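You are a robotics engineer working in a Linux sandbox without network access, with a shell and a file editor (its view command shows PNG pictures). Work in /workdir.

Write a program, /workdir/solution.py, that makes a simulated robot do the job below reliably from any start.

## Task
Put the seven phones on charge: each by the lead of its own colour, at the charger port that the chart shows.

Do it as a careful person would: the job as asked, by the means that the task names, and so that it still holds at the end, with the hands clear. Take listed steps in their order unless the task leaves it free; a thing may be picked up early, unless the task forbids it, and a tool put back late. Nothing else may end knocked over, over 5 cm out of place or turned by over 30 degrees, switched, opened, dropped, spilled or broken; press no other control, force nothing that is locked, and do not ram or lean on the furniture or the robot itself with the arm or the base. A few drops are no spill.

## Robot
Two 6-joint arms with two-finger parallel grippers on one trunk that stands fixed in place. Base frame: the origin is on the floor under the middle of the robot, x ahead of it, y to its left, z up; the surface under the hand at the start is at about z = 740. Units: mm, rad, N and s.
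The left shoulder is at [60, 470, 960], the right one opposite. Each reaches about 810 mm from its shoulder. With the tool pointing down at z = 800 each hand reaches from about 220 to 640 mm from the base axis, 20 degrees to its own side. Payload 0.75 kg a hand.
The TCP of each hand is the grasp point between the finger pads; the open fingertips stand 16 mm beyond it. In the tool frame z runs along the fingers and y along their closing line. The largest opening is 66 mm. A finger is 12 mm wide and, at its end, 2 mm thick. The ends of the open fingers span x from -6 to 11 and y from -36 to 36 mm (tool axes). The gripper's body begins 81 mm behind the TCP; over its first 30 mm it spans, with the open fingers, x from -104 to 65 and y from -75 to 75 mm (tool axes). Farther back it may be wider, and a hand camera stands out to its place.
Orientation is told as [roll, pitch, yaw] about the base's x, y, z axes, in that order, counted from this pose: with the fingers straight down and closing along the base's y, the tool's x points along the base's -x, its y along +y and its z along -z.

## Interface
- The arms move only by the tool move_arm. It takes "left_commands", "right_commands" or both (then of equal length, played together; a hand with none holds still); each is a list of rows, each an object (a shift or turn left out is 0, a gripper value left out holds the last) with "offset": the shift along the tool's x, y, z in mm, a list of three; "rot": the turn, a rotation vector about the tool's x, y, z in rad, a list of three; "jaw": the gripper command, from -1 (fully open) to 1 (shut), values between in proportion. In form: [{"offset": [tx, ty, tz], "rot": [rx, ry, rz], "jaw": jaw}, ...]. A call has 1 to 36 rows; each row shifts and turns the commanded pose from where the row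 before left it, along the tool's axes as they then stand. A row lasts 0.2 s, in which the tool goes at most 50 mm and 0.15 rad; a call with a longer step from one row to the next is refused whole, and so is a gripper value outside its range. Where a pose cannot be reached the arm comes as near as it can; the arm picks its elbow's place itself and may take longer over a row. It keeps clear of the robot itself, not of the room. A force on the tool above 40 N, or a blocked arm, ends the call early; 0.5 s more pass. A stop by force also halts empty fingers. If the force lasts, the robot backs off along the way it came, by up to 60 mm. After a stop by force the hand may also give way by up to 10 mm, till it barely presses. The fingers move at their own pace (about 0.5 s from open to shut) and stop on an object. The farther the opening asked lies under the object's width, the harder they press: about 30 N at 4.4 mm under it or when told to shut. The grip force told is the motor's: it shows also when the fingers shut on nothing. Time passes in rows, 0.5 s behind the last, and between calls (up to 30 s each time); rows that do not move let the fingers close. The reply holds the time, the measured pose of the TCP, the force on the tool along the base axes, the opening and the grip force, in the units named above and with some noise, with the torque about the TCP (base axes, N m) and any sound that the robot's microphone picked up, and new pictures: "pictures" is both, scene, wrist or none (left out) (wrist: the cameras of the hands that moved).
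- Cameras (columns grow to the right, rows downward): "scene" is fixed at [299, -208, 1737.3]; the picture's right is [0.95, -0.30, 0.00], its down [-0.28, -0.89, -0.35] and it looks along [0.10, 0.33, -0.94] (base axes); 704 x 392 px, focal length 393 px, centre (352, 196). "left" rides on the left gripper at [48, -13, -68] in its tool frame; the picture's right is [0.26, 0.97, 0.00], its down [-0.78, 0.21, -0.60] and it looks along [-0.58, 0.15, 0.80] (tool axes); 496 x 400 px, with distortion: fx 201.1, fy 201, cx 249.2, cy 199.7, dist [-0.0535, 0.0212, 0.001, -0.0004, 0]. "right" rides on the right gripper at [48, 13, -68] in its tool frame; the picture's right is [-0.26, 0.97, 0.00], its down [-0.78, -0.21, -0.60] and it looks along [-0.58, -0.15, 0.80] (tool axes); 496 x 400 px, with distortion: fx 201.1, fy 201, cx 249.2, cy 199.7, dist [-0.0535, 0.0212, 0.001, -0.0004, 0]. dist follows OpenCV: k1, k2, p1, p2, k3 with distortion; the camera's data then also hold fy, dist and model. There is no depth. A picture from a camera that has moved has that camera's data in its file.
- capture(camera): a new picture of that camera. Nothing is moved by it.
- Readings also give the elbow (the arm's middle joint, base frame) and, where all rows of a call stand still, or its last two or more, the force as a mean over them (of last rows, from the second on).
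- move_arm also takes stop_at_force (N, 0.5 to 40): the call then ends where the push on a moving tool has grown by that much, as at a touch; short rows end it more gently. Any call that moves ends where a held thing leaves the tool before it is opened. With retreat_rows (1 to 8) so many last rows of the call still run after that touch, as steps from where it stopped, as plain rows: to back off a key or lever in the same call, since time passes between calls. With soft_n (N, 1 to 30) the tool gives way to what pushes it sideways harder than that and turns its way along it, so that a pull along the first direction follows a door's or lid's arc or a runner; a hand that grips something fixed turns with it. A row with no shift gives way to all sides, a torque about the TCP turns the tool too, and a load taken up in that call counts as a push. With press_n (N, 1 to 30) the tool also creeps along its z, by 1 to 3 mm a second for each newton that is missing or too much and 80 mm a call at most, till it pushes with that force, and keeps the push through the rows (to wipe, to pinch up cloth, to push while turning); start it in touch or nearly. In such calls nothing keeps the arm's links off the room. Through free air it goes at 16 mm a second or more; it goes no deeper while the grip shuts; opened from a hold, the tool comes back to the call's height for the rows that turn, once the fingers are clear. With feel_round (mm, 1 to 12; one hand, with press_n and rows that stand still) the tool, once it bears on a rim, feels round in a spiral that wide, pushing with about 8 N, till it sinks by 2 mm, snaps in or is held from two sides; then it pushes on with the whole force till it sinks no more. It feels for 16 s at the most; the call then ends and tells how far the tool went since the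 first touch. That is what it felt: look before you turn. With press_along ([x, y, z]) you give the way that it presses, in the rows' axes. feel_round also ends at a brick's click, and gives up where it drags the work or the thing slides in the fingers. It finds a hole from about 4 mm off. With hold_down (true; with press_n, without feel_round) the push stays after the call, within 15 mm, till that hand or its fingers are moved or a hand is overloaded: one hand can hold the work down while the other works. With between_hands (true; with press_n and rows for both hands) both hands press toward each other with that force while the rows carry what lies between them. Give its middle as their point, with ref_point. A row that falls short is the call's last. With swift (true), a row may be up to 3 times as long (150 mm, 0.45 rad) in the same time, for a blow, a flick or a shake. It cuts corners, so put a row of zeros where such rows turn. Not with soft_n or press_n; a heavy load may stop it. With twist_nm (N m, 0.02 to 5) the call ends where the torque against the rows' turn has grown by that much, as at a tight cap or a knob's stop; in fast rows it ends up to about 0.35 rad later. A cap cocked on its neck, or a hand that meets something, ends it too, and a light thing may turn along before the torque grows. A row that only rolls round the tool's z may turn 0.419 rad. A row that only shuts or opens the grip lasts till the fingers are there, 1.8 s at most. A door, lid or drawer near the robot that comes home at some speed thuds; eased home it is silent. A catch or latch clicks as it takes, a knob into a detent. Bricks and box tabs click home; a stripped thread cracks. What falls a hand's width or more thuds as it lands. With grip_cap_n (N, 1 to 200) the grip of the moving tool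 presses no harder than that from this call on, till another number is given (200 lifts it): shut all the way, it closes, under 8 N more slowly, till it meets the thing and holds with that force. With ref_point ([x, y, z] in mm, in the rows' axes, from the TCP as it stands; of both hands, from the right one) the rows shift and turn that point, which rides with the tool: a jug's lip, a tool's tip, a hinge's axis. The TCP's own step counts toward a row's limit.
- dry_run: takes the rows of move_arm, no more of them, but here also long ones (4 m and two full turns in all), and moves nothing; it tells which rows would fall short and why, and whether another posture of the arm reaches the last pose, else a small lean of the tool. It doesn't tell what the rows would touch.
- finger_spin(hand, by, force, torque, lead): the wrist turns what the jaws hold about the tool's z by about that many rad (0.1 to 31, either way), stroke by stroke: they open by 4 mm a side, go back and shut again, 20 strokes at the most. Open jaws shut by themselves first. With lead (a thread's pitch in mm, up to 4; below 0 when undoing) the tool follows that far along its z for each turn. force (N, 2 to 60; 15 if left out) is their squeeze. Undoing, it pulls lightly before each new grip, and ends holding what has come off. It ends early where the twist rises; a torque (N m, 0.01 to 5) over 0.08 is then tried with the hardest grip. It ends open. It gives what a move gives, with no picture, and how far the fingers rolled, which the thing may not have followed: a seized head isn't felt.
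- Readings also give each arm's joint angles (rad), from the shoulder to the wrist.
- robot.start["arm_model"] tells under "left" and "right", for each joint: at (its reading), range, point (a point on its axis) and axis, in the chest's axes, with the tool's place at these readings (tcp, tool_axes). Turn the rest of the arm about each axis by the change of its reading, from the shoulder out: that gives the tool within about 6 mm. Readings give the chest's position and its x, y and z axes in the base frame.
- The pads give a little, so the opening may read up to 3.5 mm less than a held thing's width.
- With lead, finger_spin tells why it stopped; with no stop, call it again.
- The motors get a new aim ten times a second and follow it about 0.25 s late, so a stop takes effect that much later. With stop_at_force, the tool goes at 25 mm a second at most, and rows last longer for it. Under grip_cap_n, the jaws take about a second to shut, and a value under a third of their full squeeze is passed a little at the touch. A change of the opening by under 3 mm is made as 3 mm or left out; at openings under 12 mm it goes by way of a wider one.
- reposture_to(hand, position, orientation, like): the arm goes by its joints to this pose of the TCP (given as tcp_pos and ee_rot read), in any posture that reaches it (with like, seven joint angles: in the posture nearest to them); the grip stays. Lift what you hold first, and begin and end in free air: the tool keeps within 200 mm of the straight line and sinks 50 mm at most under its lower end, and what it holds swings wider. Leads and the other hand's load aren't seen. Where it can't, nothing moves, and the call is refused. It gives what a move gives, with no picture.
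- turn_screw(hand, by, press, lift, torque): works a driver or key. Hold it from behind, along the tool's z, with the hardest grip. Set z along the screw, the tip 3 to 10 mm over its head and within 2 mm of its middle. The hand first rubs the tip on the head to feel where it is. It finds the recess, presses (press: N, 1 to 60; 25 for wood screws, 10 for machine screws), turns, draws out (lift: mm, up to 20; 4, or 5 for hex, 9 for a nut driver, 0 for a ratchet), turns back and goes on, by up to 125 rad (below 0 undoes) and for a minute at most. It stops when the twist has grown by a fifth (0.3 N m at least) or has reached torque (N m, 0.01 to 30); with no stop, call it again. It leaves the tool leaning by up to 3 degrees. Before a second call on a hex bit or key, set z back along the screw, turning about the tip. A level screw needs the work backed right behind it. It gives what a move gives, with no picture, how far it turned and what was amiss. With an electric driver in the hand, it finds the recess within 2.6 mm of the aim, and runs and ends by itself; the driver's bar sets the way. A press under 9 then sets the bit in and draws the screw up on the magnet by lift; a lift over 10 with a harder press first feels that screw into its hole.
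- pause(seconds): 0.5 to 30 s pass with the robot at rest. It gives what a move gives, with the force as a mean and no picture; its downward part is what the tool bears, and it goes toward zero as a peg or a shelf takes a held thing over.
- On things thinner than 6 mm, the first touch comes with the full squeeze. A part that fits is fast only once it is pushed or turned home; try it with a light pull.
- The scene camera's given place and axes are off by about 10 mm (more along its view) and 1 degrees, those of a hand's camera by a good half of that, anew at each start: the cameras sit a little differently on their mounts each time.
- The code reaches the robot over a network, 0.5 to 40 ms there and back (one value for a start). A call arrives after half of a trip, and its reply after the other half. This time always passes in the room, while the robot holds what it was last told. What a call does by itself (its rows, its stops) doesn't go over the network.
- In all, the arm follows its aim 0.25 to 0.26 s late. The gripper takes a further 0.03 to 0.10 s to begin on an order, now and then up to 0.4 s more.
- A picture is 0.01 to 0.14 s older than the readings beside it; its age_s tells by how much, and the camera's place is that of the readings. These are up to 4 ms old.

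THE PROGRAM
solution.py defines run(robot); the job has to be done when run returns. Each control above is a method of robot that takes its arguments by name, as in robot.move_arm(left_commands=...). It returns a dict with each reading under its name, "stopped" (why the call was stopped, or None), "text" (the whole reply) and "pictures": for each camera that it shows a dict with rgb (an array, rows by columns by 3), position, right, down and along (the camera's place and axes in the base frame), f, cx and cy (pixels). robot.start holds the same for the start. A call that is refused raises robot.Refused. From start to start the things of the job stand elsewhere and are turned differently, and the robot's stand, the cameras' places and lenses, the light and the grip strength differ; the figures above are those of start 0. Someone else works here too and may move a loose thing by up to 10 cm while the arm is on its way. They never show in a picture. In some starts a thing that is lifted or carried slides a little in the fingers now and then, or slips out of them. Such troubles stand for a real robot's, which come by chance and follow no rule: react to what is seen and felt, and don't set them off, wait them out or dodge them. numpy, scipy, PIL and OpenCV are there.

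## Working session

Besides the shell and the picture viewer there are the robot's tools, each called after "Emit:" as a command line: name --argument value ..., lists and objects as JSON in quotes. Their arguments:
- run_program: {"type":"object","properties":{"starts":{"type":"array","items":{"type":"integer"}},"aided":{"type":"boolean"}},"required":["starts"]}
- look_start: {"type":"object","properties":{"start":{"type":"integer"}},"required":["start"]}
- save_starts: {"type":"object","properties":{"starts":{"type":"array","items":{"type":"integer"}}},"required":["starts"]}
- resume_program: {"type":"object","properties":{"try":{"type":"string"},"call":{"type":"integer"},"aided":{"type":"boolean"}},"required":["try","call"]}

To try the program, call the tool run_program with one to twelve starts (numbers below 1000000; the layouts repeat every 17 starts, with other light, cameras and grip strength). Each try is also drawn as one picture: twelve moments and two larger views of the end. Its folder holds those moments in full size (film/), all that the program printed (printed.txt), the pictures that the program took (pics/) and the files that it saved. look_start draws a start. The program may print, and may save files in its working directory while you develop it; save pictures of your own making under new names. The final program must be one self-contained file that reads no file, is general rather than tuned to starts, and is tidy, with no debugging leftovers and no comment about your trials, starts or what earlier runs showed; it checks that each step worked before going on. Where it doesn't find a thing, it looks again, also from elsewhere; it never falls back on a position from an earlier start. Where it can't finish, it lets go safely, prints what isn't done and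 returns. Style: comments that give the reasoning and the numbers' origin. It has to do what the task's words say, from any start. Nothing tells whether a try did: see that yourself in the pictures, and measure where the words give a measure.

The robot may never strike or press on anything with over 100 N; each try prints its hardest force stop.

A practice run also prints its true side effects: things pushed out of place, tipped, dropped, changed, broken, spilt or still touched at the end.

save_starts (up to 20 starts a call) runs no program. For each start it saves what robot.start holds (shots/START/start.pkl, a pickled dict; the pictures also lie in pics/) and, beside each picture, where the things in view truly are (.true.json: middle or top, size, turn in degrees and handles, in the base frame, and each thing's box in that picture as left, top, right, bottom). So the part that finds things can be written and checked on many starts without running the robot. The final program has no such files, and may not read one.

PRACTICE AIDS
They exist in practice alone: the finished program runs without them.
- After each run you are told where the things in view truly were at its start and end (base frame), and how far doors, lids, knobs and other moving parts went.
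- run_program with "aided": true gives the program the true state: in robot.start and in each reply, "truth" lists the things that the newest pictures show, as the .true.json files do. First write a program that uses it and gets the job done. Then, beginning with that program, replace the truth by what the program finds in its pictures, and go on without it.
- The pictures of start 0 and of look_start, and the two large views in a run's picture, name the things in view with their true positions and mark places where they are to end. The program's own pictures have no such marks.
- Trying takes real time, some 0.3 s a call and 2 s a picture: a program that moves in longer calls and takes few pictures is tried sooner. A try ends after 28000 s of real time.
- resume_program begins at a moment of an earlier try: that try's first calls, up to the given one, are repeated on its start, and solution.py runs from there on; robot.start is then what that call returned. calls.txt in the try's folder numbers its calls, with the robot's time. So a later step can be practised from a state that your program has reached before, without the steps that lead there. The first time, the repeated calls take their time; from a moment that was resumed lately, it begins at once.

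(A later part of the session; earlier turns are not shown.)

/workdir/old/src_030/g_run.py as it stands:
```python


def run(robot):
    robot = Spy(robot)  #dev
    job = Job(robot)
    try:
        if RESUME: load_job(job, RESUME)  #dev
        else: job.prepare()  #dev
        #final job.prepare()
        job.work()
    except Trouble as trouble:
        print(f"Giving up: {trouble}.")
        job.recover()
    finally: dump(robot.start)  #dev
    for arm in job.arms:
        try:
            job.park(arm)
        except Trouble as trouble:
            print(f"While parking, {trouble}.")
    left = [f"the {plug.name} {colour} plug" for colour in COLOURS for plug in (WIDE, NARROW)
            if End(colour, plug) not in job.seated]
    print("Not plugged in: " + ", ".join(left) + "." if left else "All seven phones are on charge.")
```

```bash
cd /workdir && ls && wc -l src/*.py && cat dev/mk.sh dev/final.sh
```

```text
dev
old
pics
runs
shots
solution.py
src
start0
v
   213 src/a_geom.py
   165 src/b_station.py
    52 src/c_hand.py
   262 src/c_plugs.py
    51 src/c_tags.py
   292 src/d_arm.py
   218 src/e_hold.py
   896 src/f_job.py
    18 src/g_run.py
  2167 total
#!/bin/bash
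# dev build: dev/mk.sh 'RESUME="..."' 'OVERVIEW=True'
cd /workdir; cat src/[a-y]_*.py dev/devbase.py > solution.py; for l in "$@"; do echo "$l" >> solution.py; done; python -c "import ast;ast.parse(open('solution.py').read())"
#!/bin/bash
cd /workdir; cat src/[a-y]_*.py | grep -v '#dev$' | sed 's/#final //' > solution.py; python -c "import ast;ast.parse(open('solution.py').read())"
```

```bash
cd /workdir && sed -n 1,430p src/f_job.py
```

```text
# ---------------------------------------------------------------- the job

# With more lean than 40 degrees the hand's camera would come within 15 mm of the table.
LEANS = np.arange(-10, 41, 5) * DEG
BACKS = (15, 12, 18, 21)  # where to grip a plug's body, in mm behind the shoulder
# Seen from 230 mm above, these spots cover all the table in front of the station.
SURVEY = [np.array([x, y, 0.0]) for x, y in ((-50, 330), (-180, 330), (-180, 110), (-50, 110),
                                             (-50, -110), (-180, -110), (-180, -330), (-50, -330))]
TABLE = np.moveaxis(np.mgrid[-300:80:2, -500:500:2, 3:4][..., 0], 0, -1).astype(float)  # cells of the map
# How to lay down a lead that hangs from the hand, as (way still to go, height) in parts of its length:
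# first its lower end touches down, then the cord is drawn out from there.
LAYING = ((0.65, 1), (0.62, 0.83), (0.38, 0.5), (0.1, 0.2), (0, 0.02))
PATIENCE = 7500  # seconds; five times what the job takes if all goes well
MIDDLE = 46  # steps of 5 mm from a plug's shoulder to the middle of the cord
COMPASS = np.stack([np.cos(np.arange(24) * 15 * DEG), np.sin(np.arange(24) * 15 * DEG), np.zeros(24)], -1)


def cells(points):
    return (points[..., 1::-1] - TABLE[0, 0, 1::-1]) / 2


def ends_of(colour):
    return [End(colour, WIDE), End(colour, NARROW)]


def middle_of(end, pose):
    return pose(-end.plug.length / 2 * X)


def cord_spot(way, k):
    """A pose for gripping a cord at this step of its way; like a plug's, it faces the station more than not."""
    along = way[k + 2] - way[k - 2]
    return Pose(turn(np.arctan(along[1] / (along[0] or 1e-9)) * Z), way[k])


def cord_from(picture, camera, end, pose):
    return trace_cord(picture, camera, end.colour, pose(-(end.plug.length + SLEEVE) * X),
                      pose.heading + np.arange(160, 201, 10) * DEG)


def under(cover, pose, behind, ahead, near, far):
    """What a map holds, at every millimetre, in two strips on either side of a plug's axis."""
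    strip = np.mgrid[behind:ahead, near:far, 0:1].reshape(3, -1).T
    return sample(cover, cells(Pose(turn(pose.heading * Z), pose.p)(np.r_[strip, strip * [1, -1, 1]])))


class Job:
    def __init__(self, robot):
        self.arms = [Arm(robot, "left"), Arm(robot, "right")]
        self.parked = set()
        self.hold = None
        self.chart, self.phones = [], []  # votes
        self.mouths = {}  # end: the mouth that it belongs in
        self.seen = {}  # end: its pose when it was last seen
        self.doubted = []  # (end, place) where a closer look did not bear a sighting out
        self.seated = set()  # ends heard to latch
        self.redone = Counter()  # end: how often it was judged to have left its latch
        self.unlatched = set()  # ends that came out, but may still stick in their mouths
        self.drags = Counter()  # end: how often it was dragged since it was last lifted
        self.lost = set()  # ends that cannot be seen, or not be taken where they lie
        self.current = None  # the lead whose turn it is
        self.beneath = set()  # (lower, upper) for leads that cross
        self.pinned = set()  # loose ends whose cord runs under another lead
        self.untidy = set()  # leads that have to be laid down afresh
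        # A map of each lead: 1 where it lies, 0 where it does not, 0.1 where nothing was seen.
        self.leads = {colour: np.full(TABLE.shape[:2], 0.1, np.float32) for colour in COLOURS}
        self.chance = np.random.default_rng(0)

    # ---- taking turns

    def park(self, arm):
        if arm not in self.parked:
            arm.swing(arm.chain.posture(aim([300, 450 * arm.sign, 1000], 0)))
            self.parked.add(arm)

    def use(self, arm):
        """Both hands work over the same strip of table, so the idle one waits beside its shoulder."""
        self.park(self.arms[arm.side == "left"])
        self.parked.discard(arm)
        return arm

    # ---- getting to know the hands and the station

    def find_mount(self, arm):
        """The black fingers show best against bare table, wide open and half shut."""
        x, y = (400, 400) if arm.side == "left" else (370, -150)
        for dx, dy, dz in ((0, 0, 0), (-30, -60, 20), (0, 50, 40), (-50, 0, 60)):
            arm.swing(arm.chain.posture(aim([x + dx, y + dy, 850 + dz], -20 * DEG)), opening=66, look=True)
            shots = [(arm.picture(), arm.opening)]
            arm.grip(34, look=True)
            mount = fit_mount(arm.side, shots + [(arm.picture(), arm.opening)])
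            note('mount', arm.side, mount and mount.minus(nominal_mount(arm.side)) * SC)  #dev
            if mount:
                arm.mount = mount
                return
        raise Trouble(f"the {arm.side} camera does not make out its fingers")

    def find_station(self, arm):
        y = 150 if arm.side == "left" else 0
        for x, dy, z, lean in ((420, 0, 910, 42), (400, 50, 890, 35), (400, -30, 930, 30), (370, 90, 900, 42)):
            arm.swing(arm.chain.posture(aim([x, y + dy * arm.sign, z], lean * DEG)), opening=66, look=True)
            picture = arm.picture()
            if arm.locate(picture, afresh=True):
                return self.read_labels(arm, picture)
            note('NO LOCK', arm.side)  #dev
        raise Trouble(f"the {arm.side} camera does not find the charger")

    def read_labels(self, arm, picture):
        self.chart += chart_votes(picture, arm.camera)
        self.phones += phone_votes(picture, arm.camera)

    def look_at_station(self, arm, hand):
        if arm.ease(hand) > 0:
            self.use(arm).travel(hand, opening=66, look=True)
            picture = arm.picture()
            c = arm.hand  #dev
            if fit := arm.locate(picture):
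                self.read_labels(arm, picture)
            note('  cal', fit and (fit.share, len(fit.seated), arm.hand.minus(c) * SC))  #dev

    def calibrate(self, arm):
        """The joints read degrees wrong; views of the station from several postures tell by how much."""
        self.find_mount(self.use(arm))
        self.find_station(arm)
        y = 75 if arm.side == "left" else -130
        for x, dy, z, lean, heading in ((-60, 0, 140, 35, 0), (-30, 50, 115, 20, 0), (-80, 80, 100, 15, -20),
                                        (-80, -40, 90, 35, 15), (-70, 0, 70, 35, 0)):
            self.look_at_station(arm, aim([x, y + dy * arm.sign, z], lean * DEG, heading * arm.sign * DEG))
        arm.rise()
        note(arm.state * np.r_[1, 1, 1, [57.3] * 7, SC, SC])  #dev

    def read_chart(self):
        """Gives each plug its mouth, looking again from further places while anything is in doubt."""
        for looks, y in enumerate((0, 120, -120, 220, -220, 60, -60, 170, -170)):
            # Where a fair search leaves one colour unread, it has the number that is left over.
            ports, slots = settle(self.chart, range(1, 8), looks > 4), settle(self.phones, range(7), looks > 4)
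            note('chart', ports, slots, len(self.chart), len(self.phones))  #dev
            if ports and slots:
                for colour in COLOURS:
                    self.mouths[End(colour, WIDE)] = port_place(ports[colour])
                    self.mouths[End(colour, NARROW)] = socket_place(slots[colour])
                return
            self.look_at_station(self.arms[y < -50], aim([-50, y, 140], 25 * DEG))
        raise Trouble("the chart or the phones' colours cannot be read")

    # ---- finding plugs

    def overlook(self, spot, height):
        """A picture from above this spot, by the hand that gets there with least ado."""
        def view(arm, slant):
            # With the fingers 8 degrees back from the line of sight, they hide nothing near the spot.
            hand = aim([0, 0, 0], (slant - 8) * DEG)
            hand = hand.shifted(spot + height * (turn(-slant * DEG * Y) @ Z) - hand(arm.mount.p))
            hand = hand.shifted(max(ROAM_Z - hand(FINGERTIP)[:, 2].min(), 0) * Z)
            return min(arm.ease(hand), 8) - 3 * (arm in self.parked) - slant / 8, arm, hand

        _, arm, hand = max((view(arm, slant) for arm in self.arms for slant in (0, 10, 20, 30, 40)), key=lambda v: v[0])
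        self.use(arm).travel(hand, opening=66, look=True)
        picture = arm.picture()
        arm.locate(picture)
        uv, shown = table_view(picture, arm.camera, TABLE, steep=0.6)
        for colour, cover in self.leads.items():
            cover[shown] = sample(lead_likeness(picture, colour), uv[shown]) > 0
        return arm, picture

    def sightings(self, arm, picture, colour, around, level=0.0):
        """Loose plugs of this colour."""
        plugged = [arm.camera.inv()(body_corners(end.plug, 3.0) + self.mouths[end])
                   for end in self.seated if end.colour == colour]
        kinds = [plug for plug in (WIDE, NARROW) if End(colour, plug) not in self.seated]
        return spot_plugs(picture, arm.camera, colour, kinds, around, level, picture.cover(plugged))

    def survey(self):
        """Maps the leads and finds the loose plugs."""
        best = {}
        for spot in SURVEY:
            arm, picture = self.overlook(spot, 230)
            mosaic(arm, picture, spot is SURVEY[0], spot is SURVEY[-1])  #dev
            for colour in filter(self.loose, COLOURS):
                for one in self.sightings(arm, picture, colour, spot):
                    end = End(colour, one.plug)
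                    if one.score > best.get(end, 0):
                        best[end], self.seen[end] = one.score, one.pose
        for end in sorted(self.mouths.keys() - self.seen.keys() - self.lost):
            self.attempt(self.find, end)
        self.beneath, self.pinned = set(), set()
        for colour in COLOURS:
            if len(self.loose(colour)) == 2 and self.lying(colour) and self.touched_by(colour):
                self.trace_lead(colour)
        note('beneath', *self.beneath, 'pinned', *[e.colour + e.plug.name[0] for e in self.pinned])  #dev
        for end in best: note('  seen', end.colour, end.plug.name, best[end], self.seen[end].p, self.seen[end].heading / DEG)  #dev

    def lying(self, colour):
        """The ends of this lead that are known to lie on the table."""
        return [end for end in self.loose(colour) if end in self.seen and end not in self.lost | self.unlatched]

    def touched_by(self, colour):
        """The other leads that meet this one on the map."""
        near = cv2.dilate(self.leads[colour], np.ones((5, 5))) > 0.5
        # Far from a lead's plugs, what shows of its colour is a blend of others.
        return [other for other in COLOURS if other != colour and (near & (self.leads[other] > 0.5)).any()
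                and abs(np.subtract.outer(self.course(colour)[:2], self.course(other)[:2])).min() < 200]

    def trace_lead(self, colour):
        """The lead's way from each loose plug on to beyond its middle; notes what lies on it."""
        poses, ways = {end: self.seen[end] for end in self.lying(colour)}, []
        spot = np.mean([pose(-160 * X) for pose in poses.values()], 0)
        arm, picture = self.overlook(np.clip(spot, [-235, -400, 0], [-100, 400, 0]), 220)
        for end, pose in poses.items():
            body = pose(-np.arange(2, end.plug.length + SLEEVE - 3, 5)[:, None] * X)
            ways.append(np.r_[body, cord_from(picture, arm.camera, end, pose)][:MIDDLE + 8])
            for other in self.touched_by(colour):
                # A cord is 4 mm thick; a single millimetre of another colour may be a blend.
                if len(covered := crossings(picture, arm.camera, colour, ways[-1], other)) > 1:
                    self.beneath.add((colour, other))
                    if end.plug.length + SLEEVE < covered[-1] and covered[0] < 5 * MIDDLE:
                        self.pinned.add(end)
                    note('  covered', colour, end.plug.name, other, covered[0], covered[-1])  #dev
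        traced(picture, arm.camera, np.vstack(ways))  #dev
        return ways

    def stray_cord(self, colour):
        """The longest piece that shows of a cord, for when no plug leads to it."""
        # Other things of its colour are wider than a plug, or small; the cord is the largest thin patch.
        shown = (self.leads[colour] > 0.5).astype(np.uint8)
        shown &= 1 - cv2.dilate(cv2.erode(shown, np.ones((12, 12))), np.ones((27, 27)))
        _, patches, boxes, _ = cv2.connectedComponentsWithStats(cv2.dilate(shown, np.ones((7, 7))))
        spans = 2 * np.hypot(boxes[1:, 2], boxes[1:, 3])
        if spans.max(initial=0) < 80:
            raise Trouble(f"the {colour} cord is not to be seen")
        lying = TABLE[(patches == 1 + np.argmax(spans)) & (shown > 0)]
        arm, picture = self.overlook(np.r_[self.chance.uniform(-230, -170), np.median(lying[:, 1]), 0], 240)
        way = max((trace_cord(picture, arm.camera, colour, start, np.arange(0, 360, 10) * DEG)
                   for start in self.chance.choice(lying, 4)), key=len)
        way = trace_cord(picture, arm.camera, colour, way[-1], np.arange(0, 360, 10) * DEG)
        traced(picture, arm.camera, way)  #dev
        return way

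    def sitting(self, end):
        """How far the plug stands out of its mouth, and its pose if that can be made out."""
        mouth, prior, found, out = self.mouths[end], spread(3, 1, 0.7, 2 * DEG, 3 * DEG, 4 * DEG), [], np.inf
        # Home, just out, swung aside, or hanging by its tip. From above a droop hardly shows, so
        # that guess has to fit much better than the others.
        guesses = [(0, Pose(p=mouth - 0.5 * X)), (0.07, Pose(p=mouth - 5 * X)),
                   (0.25, Pose(turn(-20 * DEG * Y), mouth - 5 * X))]
        guesses += [(0.15, Pose(turn(side * 20 * DEG * Z), mouth - 3 * X - side * Y)) for side in (-1, 1)]
        for aside in (0, 35, -35):
            arm, picture = self.overlook((mouth - 20 * X + aside * Y) * [1, 1, 0], mouth[2] + 120)
            fits = [fit_plug(picture, arm.camera, *end, guess, prior) for _, guess in guesses]
            fit = fits[np.argmax([one.share - handicap for one, (handicap, _) in zip(fits, guesses)])]
            snap(picture, arm.camera, end.plug, fit.pose)  #dev
            note('  sitting', end.colour, end.plug.name, fit.share, fit.pose.minus(Pose(p=mouth)) * SC, tru(arm.reply, f'{end.plug.name} {end.colour} plug'))  #dev
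            if fit.share > 0.6 and shows(picture, arm.camera, *end, fit.pose):
                found.append((mouth[0] - fit.pose.p[0], fit.pose))
                # That a plug is out takes a second view, since pulling at a latched one does harm.
                if found[0][0] < 3.2 or len(found) > 1:
                    break
            if fits[0].share > 0.35 and shows(picture, arm.camera, *end, Pose(p=mouth)):
                out = 2.5  # under cords; halfway between latched and not
        return min(found, key=lambda finding: finding[0], default=(out, None))

    def unseat(self, end):
        note('UNSEAT', end.colour, end.plug.name)  #dev
        self.seated.remove(end)
        self.unlatched.add(end)
        self.redone[end] += 1

    def audit(self):
        """Finds out which plugs it was that were heard to pop out."""
        missing = max(len(self.seated) - sum(arm.snaps - arm.pops for arm in self.arms), 0)
        hand = min(self.arms, key=lambda arm: arm in self.parked).hand.p
        outs = {}
        # Latched, a body stands 0.6 mm off the face, else at least 4 mm; a slanting view may add 2 mm.
        for end in sorted(self.seated, key=lambda end: (end.colour != self.current, abs(self.mouths[end] - hand)[1])):
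            if sum(out > 3.2 for out in outs.values()) < missing:
                outs[end] = self.sitting(end)[0] - 0.7 * self.redone[end]
        for end in sorted(outs, key=outs.get, reverse=True)[:missing]:
            self.unseat(end)

    def review(self):
        """A last look at every mouth: a plug that is levered out by its cord makes no sound."""
        for end in sorted(self.seated, key=lambda end: self.mouths[end][1]):
            out, pose = self.sitting(end)
            # The play in a socket is good for 7 degrees; a plug that is turned farther gets one fresh start.
            if out > 3.9 or pose and abs(pose.heading) > 11 * DEG and not self.redone[end]:
                self.unseat(end)

    def find(self, end):
        """Looks where the plug last was, then before its lead's port, then all over the table."""
        port = self.mouths[End(end.colour, WIDE)]
        last = middle_of(end, self.seen.get(end, Pose(p=port - 70 * X))) * [1, 1, 0]
        spots = [(last, 170), ((port - 70 * X) * [1, 1, 0], 200)]
        spots += [(spot, 230) for spot in sorted(SURVEY, key=lambda spot: np.linalg.norm(spot - last))]
        best, found = -np.inf, None
        for spot, height in spots:
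            # No two looks are quite alike, so that one unlucky sheen or overlap does not come back.
            arm, picture = self.overlook(spot + np.r_[self.chance.uniform(-15, 15, 2), 0], height)
            sightings = self.sightings(arm, picture, end.colour, spot)
            for one in sightings or self.sightings(arm, picture, end.colour, spot, CHARGER_TOP):
                doubts = sum(who == end and np.linalg.norm(place - one.middle) < 15 for who, place in self.doubted)
                score = one.score - 0.15 * doubts - 0.3 * (one.plug is not end.plug)
                note('  find', spot, one.plug.name, one.score, score, one.pose.p, one.pose.heading / DEG)  #dev
                snap(picture, arm.camera, one.plug, one.pose)  #dev
                if score > best:
                    best, found = score, one.pose
            if best > 0.72:
                break
        if found is None:
            self.lost.add(end)
            raise Trouble("the plug is not to be seen")
        self.lost.discard(end)
        self.seen[end] = found
        # Only a view from straight above tells which cords lie over the plug and which beside it.
        if np.linalg.norm((middle_of(end, found) - spot)[:2]) > 35:
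            self.overlook(middle_of(end, found) * [1, 1, 0], 170)
        return found

    def follow_cord(self, end, pose):
        """The first 150 mm of the cord's way from this plug on."""
        arm, picture = self.overlook(np.maximum(pose(-110 * X) * [1, 1, 0], [-190, -400, 0]), 200)
        way = cord_from(picture, arm.camera, end, pose)[:30]
        traced(picture, arm.camera, way)  #dev
        self.overlook(middle_of(end, pose) * [1, 1, 0], 170)
        return way

    # ---- choosing how to take them

    @property
    def columns(self):
        """What stands firm: charger, rack, and the seated plugs with their sleeves."""
        columns = [(0, CHARGER_DEPTH, -CHARGER_HALF, CHARGER_HALF, CHARGER_TOP),
                   (RACK_X, 220, -RACK_HALF, RACK_HALF, PHONE_TOP)]
        for end in self.seated:
            (x, y, z), plug = self.mouths[end], end.plug
            columns.append((x - plug.length - SLEEVE, x, y - plug.width / 2, y + plug.width / 2, z + plug.height / 2))
        return columns

    def foreign(self, end, pose=None, way=()):
        """A map of all but this plug and its cord's way: 1 for leads that are plugged in, 0.5 for the others."""
        own = np.zeros(TABLE.shape[:2], np.uint8)
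        if len(way):
            cv2.polylines(own, [cells(way).round().astype(np.int32)], False, 1, 5)
        if pose:
            x, y, _ = np.moveaxis(Pose(turn(pose.heading * Z), pose.p).inv()(TABLE), -1, 0)
            behind = -x - end.plug.length
            # Colour bleeds by 3 mm, and behind its sleeve the cord may already curve.
            half = np.where(behind < 4, end.plug.width / 2 + 3.5, 4.5 + 0.3 * np.maximum(behind - SLEEVE, 0))
            own |= (x < end.plug.tongue + 3) & (behind < (SLEEVE + 2 if len(way) else 35)) & (abs(y) < half)
        maps = {**self.leads, end.colour: self.leads[end.colour] * (1 - own)}
        if (wide := End(end.colour, WIDE)) in self.seated:
            # Right over a plug of its own colour, the cord from the port does not show.
            maps[end.colour][(abs(TABLE[..., 1] - self.mouths[wide][1]) < 2.1) & (TABLE[..., 0] > -56)] = 1
        return np.max([cover * (1 if len(self.loose(colour)) < 2 else 0.5) for colour, cover in maps.items()], 0)

    def hemmed(self, end, pose):
        """Whether lifting the plug would take along a cord that lies on it or comes between the fingers."""
        foreign, plug = self.foreign(end, pose), end.plug
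        between = (under(foreign, pose, -38, 0, 0.5, plug.width / 2 + GAP + 1) > 0.6).sum()
        on_top = (under(foreign, pose, 2 - plug.length, -2, 0.5, plug.width / 2 - 2) > 0.3).sum()
        note('  hemmed', between, on_top)  #dev
        return max(between, on_top) > 16  # square mm: a piece of cord as long as it is thick

    def grips(self, plug, pose, foreign):
        """(ease, drawback, grip) for each way to take a plug or a spot of cord without striking anything firm."""
        points, columns = np.r_[hand_points(plug.width + 2 * GAP), hand_points(plug.width - 4)], self.columns
        # Only upright fingers reach a cord on the table with their whole edge.
        backs, liked, span = ((0,), 0, 18) if plug is BARE else (BACKS, 30, 7)
        for back in backs:
            # A cord in the strips where the fingers come down would be pinched too.
            crowded = under(foreign, pose, -back - span, span - back, plug.width / 2 + 2, plug.width / 2 + GAP + 4).mean()
            for arm in self.arms:
                for lean in LEANS:
                    grip = Grip(arm, lean, back)
                    hand = hand_at(plug, pose, grip)
                    if clearance(hand(points) + 3 * Z, columns) > 2 and (ease := arm.ease(hand)) > 0:
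                        drawback = 9 * span * crowded + abs(back - backs[0]) / 4 + abs(lean / DEG - liked) / 10
                        yield ease, drawback + self.chance.uniform(0, 0.3), grip

    def ease_at_mouth(self, end, grip):
        """Under 15 degrees of lean the fingers' front edges would meet the charger before the plug is home."""
        mouth = Pose(p=self.mouths[end])
        return grip.arm.ease(hand_at(end.plug, mouth, grip)) if grip.lean > 14 * DEG else -np.inf

    def direct_grip(self, end, pose):
        """The best grip that takes the plug all the way into its mouth, or None."""
        options = [(min(ease, self.ease_at_mouth(end, grip), 14), drawback, grip)
                   for ease, drawback, grip in self.grips(end.plug, pose, self.foreign(end, pose))]
        best = max((option for option in options if option[0] > 0), key=lambda o: o[0] - o[1], default=None)
        note('  grip', best and (best[0], best[1], best[2].arm.side, best[2].lean / DEG, best[2].back))  #dev
        return best and best[2]

    def free_place(self, end, grip, near):
        """A bare place, not far off, where this grip can lay the plug and one grip can take it home."""
        onward = [other for other in (Grip(arm, lean, 15) for lean in LEANS[::-1] for arm in self.arms)
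                  if self.ease_at_mouth(end, other) > 0]
        # Any farther back, most of the cord would hang over the table's edge.
        places = np.mgrid[-180:-49:10, -320:321:10, 0:1].reshape(3, -1).T + end.plug.height / 2 * Z
        middles = places - end.plug.length / 2 * X
        crowded = sample(cv2.blur(self.foreign(end, self.seen[end]), (23, 29)), cells(middles - 5 * X))
        way = np.linalg.norm((places - near)[:, :2], axis=1)
        snared = self.snared(end, middles)
        costs = 25 * crowded + 4 * snared + way / 90 + 10 * (way < 30)
        for other in set(self.loose(end.colour)) & self.seen.keys() - {end}:
            # Laid across its own lead's other leg, a plug twists the cord and is rolled over by it.
            apart = (places[:, 1] - self.seen[other].p[1]) * np.sign(near[1] - self.seen[other].p[1])
            costs += 3 * np.clip((30 - apart) / 20, 0, 1)
        least, best = np.inf, None
        for cost, place in sorted(zip(costs, places), key=lambda option: option[0]):
            if cost < least and grip.arm.ease(hand_at(end.plug, Pose(p=place), grip)) > 2:
                # Once it is let go, the cord's spring may swing the plug by as much as 45 degrees.
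                for heading in (-45, 45, -20, 20, 0):
                    swung = Pose(turn(heading * DEG * Z), place)
                    if cost < least and not any(g.arm.ease(hand_at(end.plug, swung, g)) > 3 for g in onward):
                        cost += 2 if end.colour == self.current else 0.3
                if cost < least:
                    least, best = cost, Pose(p=place)
        note('  place', best and best.p, least, costs.min())  #dev
        return best

    # ---- handling them

    def pick(self, end, pose, grip):
        plug, arm = end.plug, self.use(grip.arm)
        hand = hand_at(plug, pose, grip)
        arm.travel(hand.shifted(ROAM_Z * Z), opening=plug.width + 2 * GAP)
        for height, reach in ((50, 10), (16, 5)):
            arm.go(hand.shifted(height * Z), look=True)
            picture = arm.picture()
```

```bash
cd /workdir && sed -n 430,900p src/f_job.py; cat src/g_run.py
```

```text
            picture = arm.picture()
            arm.locate(picture)
            fit = fit_plug(picture, arm.camera, *end, pose, spread(4, 4, 2, 5 * DEG, 5 * DEG, 6 * DEG), reach)
            note('  aim', fit.share, len(fit.seated), fit.pose.minus(pose) * SC, fit.pose.p)  #dev
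            snap(picture, arm.camera, plug, fit.pose)  #dev
            if not shows(picture, arm.camera, *end, fit.pose) or np.linalg.norm(fit.pose.p - pose.p) > 15:
                self.doubted.append((end, middle_of(end, pose)))
                raise Trouble("the plug is not where it was seen")
            if fit.share > 0.45:
                self.seen[end] = pose = fit.pose
                hand = hand_at(plug, pose, grip)
        # A finger that lands on a neighbour may yet fit in closer to the plug.
        left, right = under(self.foreign(end, pose), pose, -grip.back - 7, 7 - grip.back,
                            plug.width / 2 + 3, plug.width / 2 + GAP + 4).reshape(2, -1).sum(1)
        for aside in (0, 3, 4.5):
            beside = hand.shifted(np.copysign(aside, right - left) * hand.R[:, 1])
            if aside:
                note('  SIDESTEP', aside, left, right)  #dev
                arm.go(beside.shifted(18 * Z))
            if arm.descend(beside):
                break
        self.shut(end, pose, grip)
        if not self.hold.lie:
            self.doubted += 2 * [(end, middle_of(end, pose))]
            self.let_go()
            raise Trouble("the fingers shut on something else than the plug alone")

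    def pick_cord(self, colour, pose, grip):
        arm, hand = self.use(grip.arm), hand_at(BARE, pose, grip)
        arm.travel(hand.shifted(ROAM_Z * Z), opening=BARE.width + 2 * GAP)
        arm.go(hand.shifted(45 * Z), look=True)
        picture = arm.picture()
        arm.locate(picture)
        # A cord that stands off the table was seen out of place; from right above, it is not.
        strip = np.moveaxis(np.mgrid[-8:5:2, -15:16, 0:1][..., 0], 0, -1)
        like = sample(likeness(picture, colour), picture.pixels(arm.camera.inv()(pose(strip)))).mean(0)
        k = np.argmax(np.convolve(like + 1, [0.2] * 5, "same") - abs(strip[0, :, 1]) / 30)
        note('  cord', k - 15, like[k])  #dev
        if like[k] < -0.3:
            raise Trouble(f"the {colour} cord is not where it was seen")
        pose = pose @ Pose(p=strip[0, k] * Y)
        arm.go(hand_at(BARE, pose, grip).shifted(16 * Z))
        arm.descend(hand_at(BARE, pose, grip))
        self.shut(End(colour, BARE), pose, grip)
        # The pads press a cord to about 2 mm.
        if not 0.4 < arm.opening < 4.2:
            raise Trouble(f"the fingers did not shut on the {colour} cord alone")

    def unplug(self, end, grip):
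        """Takes a plug out of its mouth, by the way that it would go in."""
        arm, pose, aside = self.use(grip.arm), Pose(p=self.mouths[end] - 0.6 * X), self.detour(end) * Y
        hand = hand_at(end.plug, pose, grip)
        arm.travel(hand.shifted(aside + ROAM_Z * Z), opening=end.plug.width + 2 * GAP)
        for shift in (aside + 45 * Z, aside + 15 * Z, 15 * Z):
            arm.go(hand.shifted(shift), look=True)
            arm.locate(arm.picture())
        arm.descend(hand)
        self.shut(end, pose, grip)
        self.hold.check()
        self.hold.pull()
        arm.nudge(aside)

    def shut(self, end, pose, grip):
        grip.arm.grip(0)
        note('  shut', grip.arm.opening, grip.arm.reply[grip.arm.side + '_grasp_force'], grip.arm.hand.minus(hand_at(end.plug, pose, grip)) * SC)  #dev
        self.hold = Hold(end, grip, pose)

    def let_go(self):
        if self.hold.home:
            self.seated.add(self.hold.end)
            self.seen[self.hold.end] = Pose(p=self.mouths[self.hold.end])
        arm, plug, self.hold = self.hold.arm, self.hold.plug, None
        arm.grip(plug.width + 2 * GAP)
        arm.nudge(-45 * arm.hand.R[:, 2], pace=15)
        arm.rise()

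    def put_down(self, place):
        hold = self.hold
        # A low carry disturbs other leads least, but the loops of plugged ones stand off the table.
        way = np.linspace(hold.tip, place.p, 30)
        loops = cv2.dilate(self.foreign(hold.end), np.ones((31, 31)))
        height = CARRY_Z if sample(loops, cells(way)).max() > 0.6 or clearance(way, self.columns) < 15 else 22
        hold.lift(self.columns, height)
        # A plug that stands on its side tips over when it is let go leaning by more than 30 degrees.
        rolls = self.chance.permutation([-42, 42]) * DEG if hold.askew else []
        note('  lay', hold.lie, height, rolls)  #dev
        hold.lay_down(place, height, rolls)
        self.seen[hold.end] = place
        self.let_go()

    def shift(self, end, pose):
        """Lays a plug that is in the way, turned away or on the other hand's side where it can be taken."""
        options = sorted(self.grips(end.plug, pose, self.foreign(end, pose)), key=lambda o: o[1] - min(o[0], 14))
        for _, _, grip in options[:12]:
            if place := self.free_place(end, grip, pose.p):
                # Cords may have moved since that part of the table was last seen.
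                self.overlook(place.p * [1, 1, 0], 200)
                place = self.free_place(end, grip, pose.p) or place
                note('  shift', grip.arm.side, grip.lean / DEG, grip.back)  #dev
                self.pick(end, pose, grip)
                self.drags[end] = 0
                return self.put_down(place)
        self.drag(end, pose)

    def drag_options(self, end, pose, way):
        """(cost, plug or bare cord, where to take it, where to leave it, grip, where the plug then lies)"""
        foreign = self.foreign(end, pose, way)
        at_fingers, at_plug = cv2.blur(foreign, (11, 11)), cv2.blur(foreign, (17, 23))
        lies, holds = middle_of(end, pose), [(end.plug, pose, 0.0)]
        for k in range(2, len(way) - 2, 2):
            holds.append((BARE, cord_spot(way, k), np.linalg.norm(way[0] - lies) + 5 * k))
        lengths = np.repeat([40, 60, 85, 115], 13)
        steps, parts = lengths[:, None] * np.tile(COMPASS[6:19], (4, 1)), np.linspace(0, 1, 30)[:, None]
        for plug, start, trailing in holds:
            spot = start(-plug.length / 2 * X)
            # The plug follows like a trailer, once the slack is taken up.
            pulled = np.linalg.norm(spot + steps - lies, axis=1) - trailing
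            ends_up = lies + unit(spot + steps - lies) * pulled[:, None]
            # A cord that the fingers meet is pushed for all the rest of their way.
            ploughed = (sample(at_fingers, cells(spot + parts[..., None] * steps)) * (1 - parts)).mean(0) * lengths ** 2
            costs = (ploughed / 40 + 60 * sample(at_plug, cells(ends_up)) + 2 * self.snared(end, ends_up)
                     + (lengths + trailing) / 60 + 2 * (plug is BARE) + 30 * (pulled < 30))
            for other in self.seated.intersection(ends_of(end.colour)):
                # Neither draw the cord taut to the plugged end, nor pinch that end's strand as well.
                costs += 30 * (np.linalg.norm(spot + steps - self.mouths[other], axis=1) + trailing > CORD)
                strands = under(self.leads[end.colour], start, -10, 10, 0.5, 7).mean() / 0.29
                costs += 15 * (plug is BARE) * max(strands - 1.2, 0)
            for ease, drawback, grip in self.grips(plug, start, foreign):
                for k in np.argsort(costs)[:15]:
                    goal = Pose(p=(spot + steps[k] + plug.length / 2 * X) * [1, 1, 0] + plug.height / 2 * Z)
                    yield costs[k] + drawback - min(ease, 8) / 2, plug, start, goal, grip, ends_up[k]

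    def drag(self, end, pose):
        """Slides a plug into the open, by its body or its cord; what is not lifted hooks nothing."""
        self.drags[end] += 1
        options = sorted(self.drag_options(end, pose, self.follow_cord(end, pose)), key=lambda option: option[0])
        for cost, plug, start, goal, grip, ends_up in options[:300]:
            arm, hand = grip.arm, hand_at(plug, goal, grip)
            if arm.ease(hand) > 0 and clearance(hand(hand_points(plug.width + 2 * GAP)), self.columns) > 2:
                break
        else:
            raise Trouble("neither it nor its cord lies where a hand can take it")
        note('  drag', cost, plug.name, start.p, start.heading / DEG, goal.p, ends_up, arm.side, grip.lean / DEG, grip.back)  #dev
        if plug is BARE:
            self.pick_cord(end.colour, start, grip)
        else:
            self.pick(end, start, grip)
        arm.nudge(6 * Z)
        # The joints' friction reads as up to 15 N; much more than that means that something is snagged.
        arm.go(hand.shifted(5 * Z), pace=5, stop_at_force=25)
        self.seen[end] = Pose(p=ends_up + end.plug.length / 2 * X)
        self.let_go()

    def laying(self, arm, length, facing):
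        """The hand's way for laying out the current lead, of which this length hangs from the fingers.

        facing: how the fingers are to face, counted from the direction in which the hanging end comes to lie.
        """
        colour, (x, y, _) = self.current, np.moveaxis(TABLE, -1, 0)
        # It must stay on the table and out of the plugged leads' loops; lying on loose ones is the lesser evil.
        ground = 30.0 * ((x < -290) | (x > -15) | (y < -410) | (y > 450))
        for other in COLOURS.keys() - {colour}:
            ground += 20 * (self.leads[other] > 0.5)
            if not self.loose(other):
                ground = np.maximum(ground, 12 * self.snare(other, End(colour, WIDE), TABLE))
        plugs = np.mgrid[length - 95:length - 20:5, -50:51:5, 0:1].reshape(3, -1).T
        cord = np.mgrid[-10:length - 95:5, -40:41:5, 0:1].reshape(3, -1).T
        ground, goal = ground.astype(np.float32), np.mean(self.course(colour)[2:])

        def cost(place):
            return (sample(ground, cells(place(plugs))).mean() + sample(ground, cells(place(cord))).mean() / 2
                    + abs(place.heading) + abs(place(0.8 * length * X)[1] - goal) / 150)

        places = [Pose(turn(heading * DEG * Z), spot) for heading in range(-90, 91, 15)
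                  for spot in np.mgrid[-265:-204:15, -400:441:20, 0:1].reshape(3, -1).T]
        for place in sorted(places, key=cost):
            if cost(place) > 9:
                break
            way = [hand_at(BARE, place @ Pose(turn(facing * Z), ahead * length * X), Grip(arm, 0, 0))
                   .shifted(height * length * Z) for ahead, height in LAYING]
            if all(arm.ease(hand) > 2 for hand in way):
                note('  laying', arm.side, length, place.p, place.heading / DEG, cost(place))  #dev
                return way
        raise Trouble(f"there is no room to lay the {colour} lead down afresh")

    def lay_out(self, way):
        arm = self.hold.arm
        for end in ends_of(self.hold.end.colour):
            self.seen.pop(end, None)
        arm.travel(way[0], pace=15)
        for hand in way[1:]:
            arm.go(hand, pace=8)
        self.let_go()

    def middle_grips(self, ways, middles):
        """(cost, where to take the cord, grip, steps from its middle)"""
        for way, middle in zip(ways, middles):
            foreign = self.foreign(End(self.current, BARE), None, way)
            for k in range(max(middle - 18, 2), len(way) - 2, 2):
                start = cord_spot(way, k)
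                crossed = under(foreign, start, -25, 25, 0, 4).mean()
                for ease, drawback, grip in self.grips(BARE, start, foreign):
                    if not grip.lean and grip.arm.ease(hand_at(BARE, start, grip).shifted(150 * Z)) > 0:
                        yield drawback + 150 * crossed - min(ease, 8) / 2 + abs(k - middle) / 3, start, grip, abs(k - middle)

    def relay(self):
        """Takes the current lead up by its middle, which draws it out from under others, and lays it on top.

        The cord remembers the U that it first lay in, so it comes down in that shape with both plugs flat.
        """
        ways = self.trace_lead(self.current) if self.lying(self.current) else []
        options = list(self.middle_grips(ways, [MIDDLE] * 2))
        if not options:
            ways = [self.stray_cord(self.current)]
            options = list(self.middle_grips(ways, [len(ways[0]) // 2]))
        if not options:
            raise Trouble(f"the middle of the {self.current} lead is out of reach")
        _, start, grip, off = min(options, key=lambda option: option[0])
        note('  relay', self.current, _, start.p, start.heading / DEG, off, grip.arm.side)  #dev
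        # The inside of the bend has to face the plugs again, or the cord would be twisted.
        inside = start.inv()(np.vstack(ways).mean(0))[1]
        way = self.laying(grip.arm, 5 * (MIDDLE + off) + 10, -np.copysign(90 * DEG, inside))
        self.pick_cord(self.current, start, grip)
        grip.arm.nudge(150 * Z, pace=12)
        self.lay_out(way)
        if off < 12:
            self.untidy.discard(self.current)

    def draw_out(self, end):
        """Unplugs the one end of a tangled lead, and pulls it out far enough for its middle to lie free."""
        self.seated.remove(end)
        try:
            grip = self.direct_grip(end, Pose(p=self.mouths[end]))
            if grip is None:
                raise Trouble("no hand can take it")
            way = self.laying(grip.arm, 330, np.pi)
        finally:
            self.seated.add(end)
        self.unplug(end, grip)
        self.seated.remove(end)
        self.hold.lift(self.columns, 150)
        self.lay_out([hand.shifted(3 * Z) for hand in way])

    def detour(self, end):
        """A phone's cord hangs across the port below it and curves toward its own; go round the other side."""
        for colour, plug in self.seated:
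            phone, port = (self.mouths[End(colour, kind)][1] for kind in (NARROW, WIDE))
            if plug is NARROW and end.plug is WIDE and abs(phone - self.mouths[end][1]) < 20:
                # Half a plug, a finger and half a cord make 12 mm; as much again is to spare.
                return phone + np.copysign(24, phone - port) - self.mouths[end][1]
        return 0.0

    def connect(self, end):
        """One go at getting the plug home, or at least to a better place."""
        pose = sticking = self.sitting(end)[1] if end in self.unlatched else None
        self.unlatched.discard(end)
        if not sticking:
            pose = self.find(end)
            if self.drags[end] < 2 and self.hemmed(end, pose):
                return self.drag(end, pose)
        grip = self.direct_grip(end, pose)
        if grip is None:
            return self.shift(end, pose)
        self.pick(end, pose, grip)
        self.drags[end] = 0
        self.hold.check()
        if sticking:
            self.hold.pull()
        self.hold.lift(self.columns)
        self.hold.check()
        self.seen[end] = Pose(p=self.mouths[end] - 40 * X)
        self.hold.insert(self.mouths[end], self.detour(end))
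        self.let_go()

    def recover(self):
        """Lays down what is held, rather than dropping it, and takes the hand out of the way."""
        hold = self.hold
        try:
            if hold and not hold.home and hold.arm.opening > 0.5 and (hold.tip[2] > 14 or hold.askew):
                if hold.plug is BARE:
                    hold.arm.nudge((6 - hold.tip[2]) * Z)
                elif place := self.free_place(hold.end, hold.grip, hold.tip):
                    self.put_down(place)
        except Trouble as trouble:
            print(f"While laying the plug down, {trouble}.")
        try:
            if self.hold:
                self.let_go()
            for arm in set(self.arms) - self.parked:
                arm.rise()
        except Trouble as trouble:
            print(f"While drawing back, {trouble}.")

    # ---- choosing what comes next

    def loose(self, colour):
        return [end for end in ends_of(colour) if end not in self.seated]

    def course(self, colour):
        """Along the station: where this lead's wide and narrow plug lie, and where they go."""
        goals = [self.mouths[end][1] for end in ends_of(colour)]
        return [self.seen[end].p[1] if end in self.seen else goal for end, goal in zip(ends_of(colour), goals)] + goals

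    def swapping(self, colour):
        """Whether the ends have to swap sides, going by the way that they face."""
        wide, narrow = (self.seen.get(end, Pose(p=self.mouths[end])) for end in ends_of(colour))
        left = sum(turn(pose.heading * Z) @ Y for pose in (wide, narrow))
        _, _, port, phone = self.course(colour)
        return (wide.p - narrow.p) @ left * (port - phone) < 0

    def sequence(self, colour):
        """The order of a lead's two ends."""
        wide, narrow, port, phone = self.course(colour)
        # Where the ends have to swap sides the wide one goes first, or its cord would press the phone's
        # cord against the ports. Otherwise the first is the one that leaves the other farther aside.
        if self.swapping(colour) or (port - narrow - wide + phone) * (port - phone) > 0:
            return ends_of(colour)
        return ends_of(colour)[::-1]

    def snare(self, colour, end, places):
        """From 0 to 1: how surely a lead, once plugged in, covers a plug whose middle lies at these places."""
        _, _, port, phone = self.course(colour)
        if end.colour == colour:
            first = self.sequence(colour)[0]
            return (end != first) * np.clip((42 - abs(places[..., 1] - self.mouths[first][1])) / 15, 0, 1)
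        # The springy cord settles in a loop 145 mm long, or in a curl at 115 mm where its ends have
        # swapped sides. Either ends in a bend of 30 mm radius that leans toward the phone's side.
        reach = 115 if self.swapping(colour) else 145
        bend = port + np.copysign(65, phone - port) + (phone - port) / 4
        hull = np.array([[50, port, 0], [-55, port, 0], [50, phone, 0], [30 - reach, bend, 0]]) @ COMPASS.T
        outside = (places @ COMPASS.T - (hull + [[5], [5], [0], [30]]).max(0)).max(-1)
        return np.clip((35 - outside) / 20, 0, 1)

    def trailed(self, end, places):
        """Where a plug's middle gets to when its lead's other end is plugged in."""
        first = self.sequence(end.colour)[0]
        if end == first or first in self.seated:
            return places
        # The cord's spring pushes it up to the charger, unless it lies well to one side.
        drawn = abs(places[..., 1:2] - self.mouths[first][1]) < 75
        return places + drawn * np.maximum(-38 - places[..., :1], 0) * X

    def snared(self, end, places):
        """The same for all leads; those whose turn is yet to come may well come after this plug's."""
        total, trailed = 0, self.trailed(end, places)
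        for colour in COLOURS:
            sure = len(self.loose(colour)) < 2 or colour in (self.current, end.colour)
            weight = 1 if sure else 0.2 * (end.colour != self.current)
            total += weight * np.maximum(self.snare(colour, end, places), 0.6 * self.snare(colour, end, trailed))
        return total

    def covering(self, colour, end):
        """From 0 to 1: how near to this plug the other lead crosses or touches the plug's own."""
        if min(abs(y - self.seen[end].p[1]) for y in self.course(colour)[:2]) > 150:
            return 0.0  # too far off; what shows of its colour here is a blend of others
        zone = np.mgrid[-140:6:2, -14:15:2, 0:1].T
        near = np.clip((zone[..., 0] + 140) / 100, 0, 1)
        found = sample(self.leads[colour], cells(self.seen[end](zone))) > 0.5
        return np.sort(near * found, None)[-8:].mean()

    def hindrance(self, first, later):
        """How much trouble it makes to plug in one lead while another still lies on the table."""
        wide, narrow, port, phone = self.course(first)
        cost = 0.3 * (abs(phone - self.course(later)[2]) < 20)  # its cord would hang over the other's port
        cost += 4 * ((first, later) in self.beneath)  # it would have to be drawn out first
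        for end in self.seen.keys() - self.seated:
            middle = middle_of(end, self.seen[end])
            if end.colour == first:
                cost += 2 * self.covering(later, end) * ((later, first) not in self.beneath)
            elif end.colour == later:
                swept = (middle[1] - (wide + narrow) / 2) * (middle[1] - (port + phone) / 2) < 0
                snared = max(self.snare(first, end, place) for place in (middle, self.trailed(end, middle)))
                cost += (2.5 if end in self.pinned else 1.5) * snared + 0.35 * swept
        return cost

    def order(self, colours):
        """The order in which these leads get least in each other's way."""
        cost = {pair: self.hindrance(*pair) for pair in permutations(colours, 2)}
        order = min(permutations(colours), key=lambda order: sum(cost[pair] for pair in combinations(order, 2)))
        note('order', *order, sum(cost[pair] for pair in combinations(order, 2)), [(a[0] + b[0], round(float(cost[a, b]), 1)) for a, b in combinations(order, 2) if cost[a, b] > 0.5])  #dev
        return order

    def in_the_way(self, end):
        """Whether a loose plug would be covered once the current lead, or its first end, is plugged in."""
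        middle = middle_of(end, self.seen[end])
        if end.colour != self.current:
            return self.snare(self.current, end, middle) > 0.5
        if len(self.loose(end.colour)) < 2 or end == self.sequence(end.colour)[0]:
            return False
        plugged = [colour for colour in COLOURS if colour == end.colour or len(self.loose(colour)) < 2]
        trailed = self.trailed(end, middle)
        return max(self.snare(colour, end, trailed) - (colour != end.colour) * self.snare(colour, end, middle)
                   for colour in plugged) > 0.5

    def clear(self, end):
        pose = self.find(end)
        if self.in_the_way(end):
            (self.drag if self.hemmed(end, pose) else self.shift)(end, pose)

    def make_room(self):
        """Moves plugs that are in the way: the outer ones first, and the lead's own last."""
        middle = np.mean(self.course(self.current)[2:])
        # A plug whose cord runs under another would be wound round that one; it is drawn out later.
        movable = [end for colour in COLOURS if colour == self.current or colour not in self.untidy
                   for end in self.lying(colour) if end not in self.pinned]
        for end in sorted(movable, key=lambda end: (end.colour == self.current, -abs(self.seen[end].p[1] - middle))):
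            for _ in range(2):
                if self.in_the_way(end):
                    save_job(self); note('===== room', end.colour, end.plug.name)  #dev
                    self.attempt(self.clear, end)
                    overview(self, self.seen[end].p[1], 'room ' + end.colour + ' ' + end.plug.name)  #dev

    def attempt(self, action, *ends):
        """Does one thing, and tidies up if it goes wrong. Returns whether it went well."""
        try:
            action(*ends)
            return True
        except Exception as trouble:  # whatever it was, the hand must not be left as it is
            note('TROUBLE', trouble if isinstance(trouble, Trouble) else 'BUG ' + __import__('traceback').format_exc())  #dev
            print("".join(f"The {plug.name} {colour} plug: " for colour, plug in ends) + f"{trouble}.")
            self.recover()
            return False

    def plug_in(self):
        """Both ends go in one after the other, before other leads can bury the second."""
        self.make_room()
        for end in self.sequence(self.current):
            mishaps = 0
            for _ in range(7):
                self.attempt(self.audit)
                if end in self.seated or mishaps > 2 or mishaps and end in self.lost:
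                    break
                save_job(self); note('=====', end.colour, end.plug.name, time.process_time())  #dev
                mishaps += not self.attempt(self.connect, end)
            overview(self, self.mouths[end][1] * .5, end.colour + ' ' + end.plug.name)  #dev
            if end not in self.seated:
                self.untidy.add(self.current)
                return False
        self.untidy.discard(self.current)
        return True

    def prepare(self):
        for arm in self.arms[::-1]:
            self.calibrate(arm)
        self.read_chart()

    def work(self):
        failures, relays = Counter(), Counter()
        while max(arm.reply["clock"] for arm in self.arms) < PATIENCE:
            save_job(self); note('===== survey', time.process_time())  #dev
            self.attempt(self.audit)
            self.attempt(self.survey if any(map(self.loose, COLOURS)) else self.review)
            waiting = [colour for colour in COLOURS if self.loose(colour)]
            if not waiting:
                return
            if CALL[0] > CAP: return  #dev
            # A lead that gives trouble waits until the others are off the table.
            least = min(failures[colour] for colour in waiting)
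            self.current = colour = self.order([colour for colour in waiting if failures[colour] == least])[0]
            if relays[colour] < 4 and (colour in self.untidy or self.pinned.intersection(ends_of(colour))):
                relays[colour] += 1
                seated = self.seated.intersection(ends_of(colour))
                save_job(self); note('===== relay', colour, 'out' if seated else 'x')  #dev
                failures[colour] += not (self.attempt(self.draw_out, *seated) if seated else self.attempt(self.relay))
            else:
                relays[colour] = 0
                failures[colour] += not self.plug_in()


def run(robot):
    robot = Spy(robot)  #dev
    job = Job(robot)
    if RESUME: load_job(job, RESUME)  #dev
    if RESUME or job.attempt(job.prepare) or job.attempt(job.prepare):  #dev
    #final if job.attempt(job.prepare) or job.attempt(job.prepare):
        job.attempt(job.work) or job.attempt(job.work)
    dump(robot.start)  #dev
    for arm in job.arms:
        try:
            job.park(arm)
        except Trouble as trouble:
            print(f"While parking, {trouble}.")
    left = [f"the {plug.name} {colour} plug" for colour in COLOURS for plug in (WIDE, NARROW)
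            if End(colour, plug) not in job.seated]
    print("Not plugged in: " + ", ".join(left) + "." if left else "All seven phones are on charge.")
```

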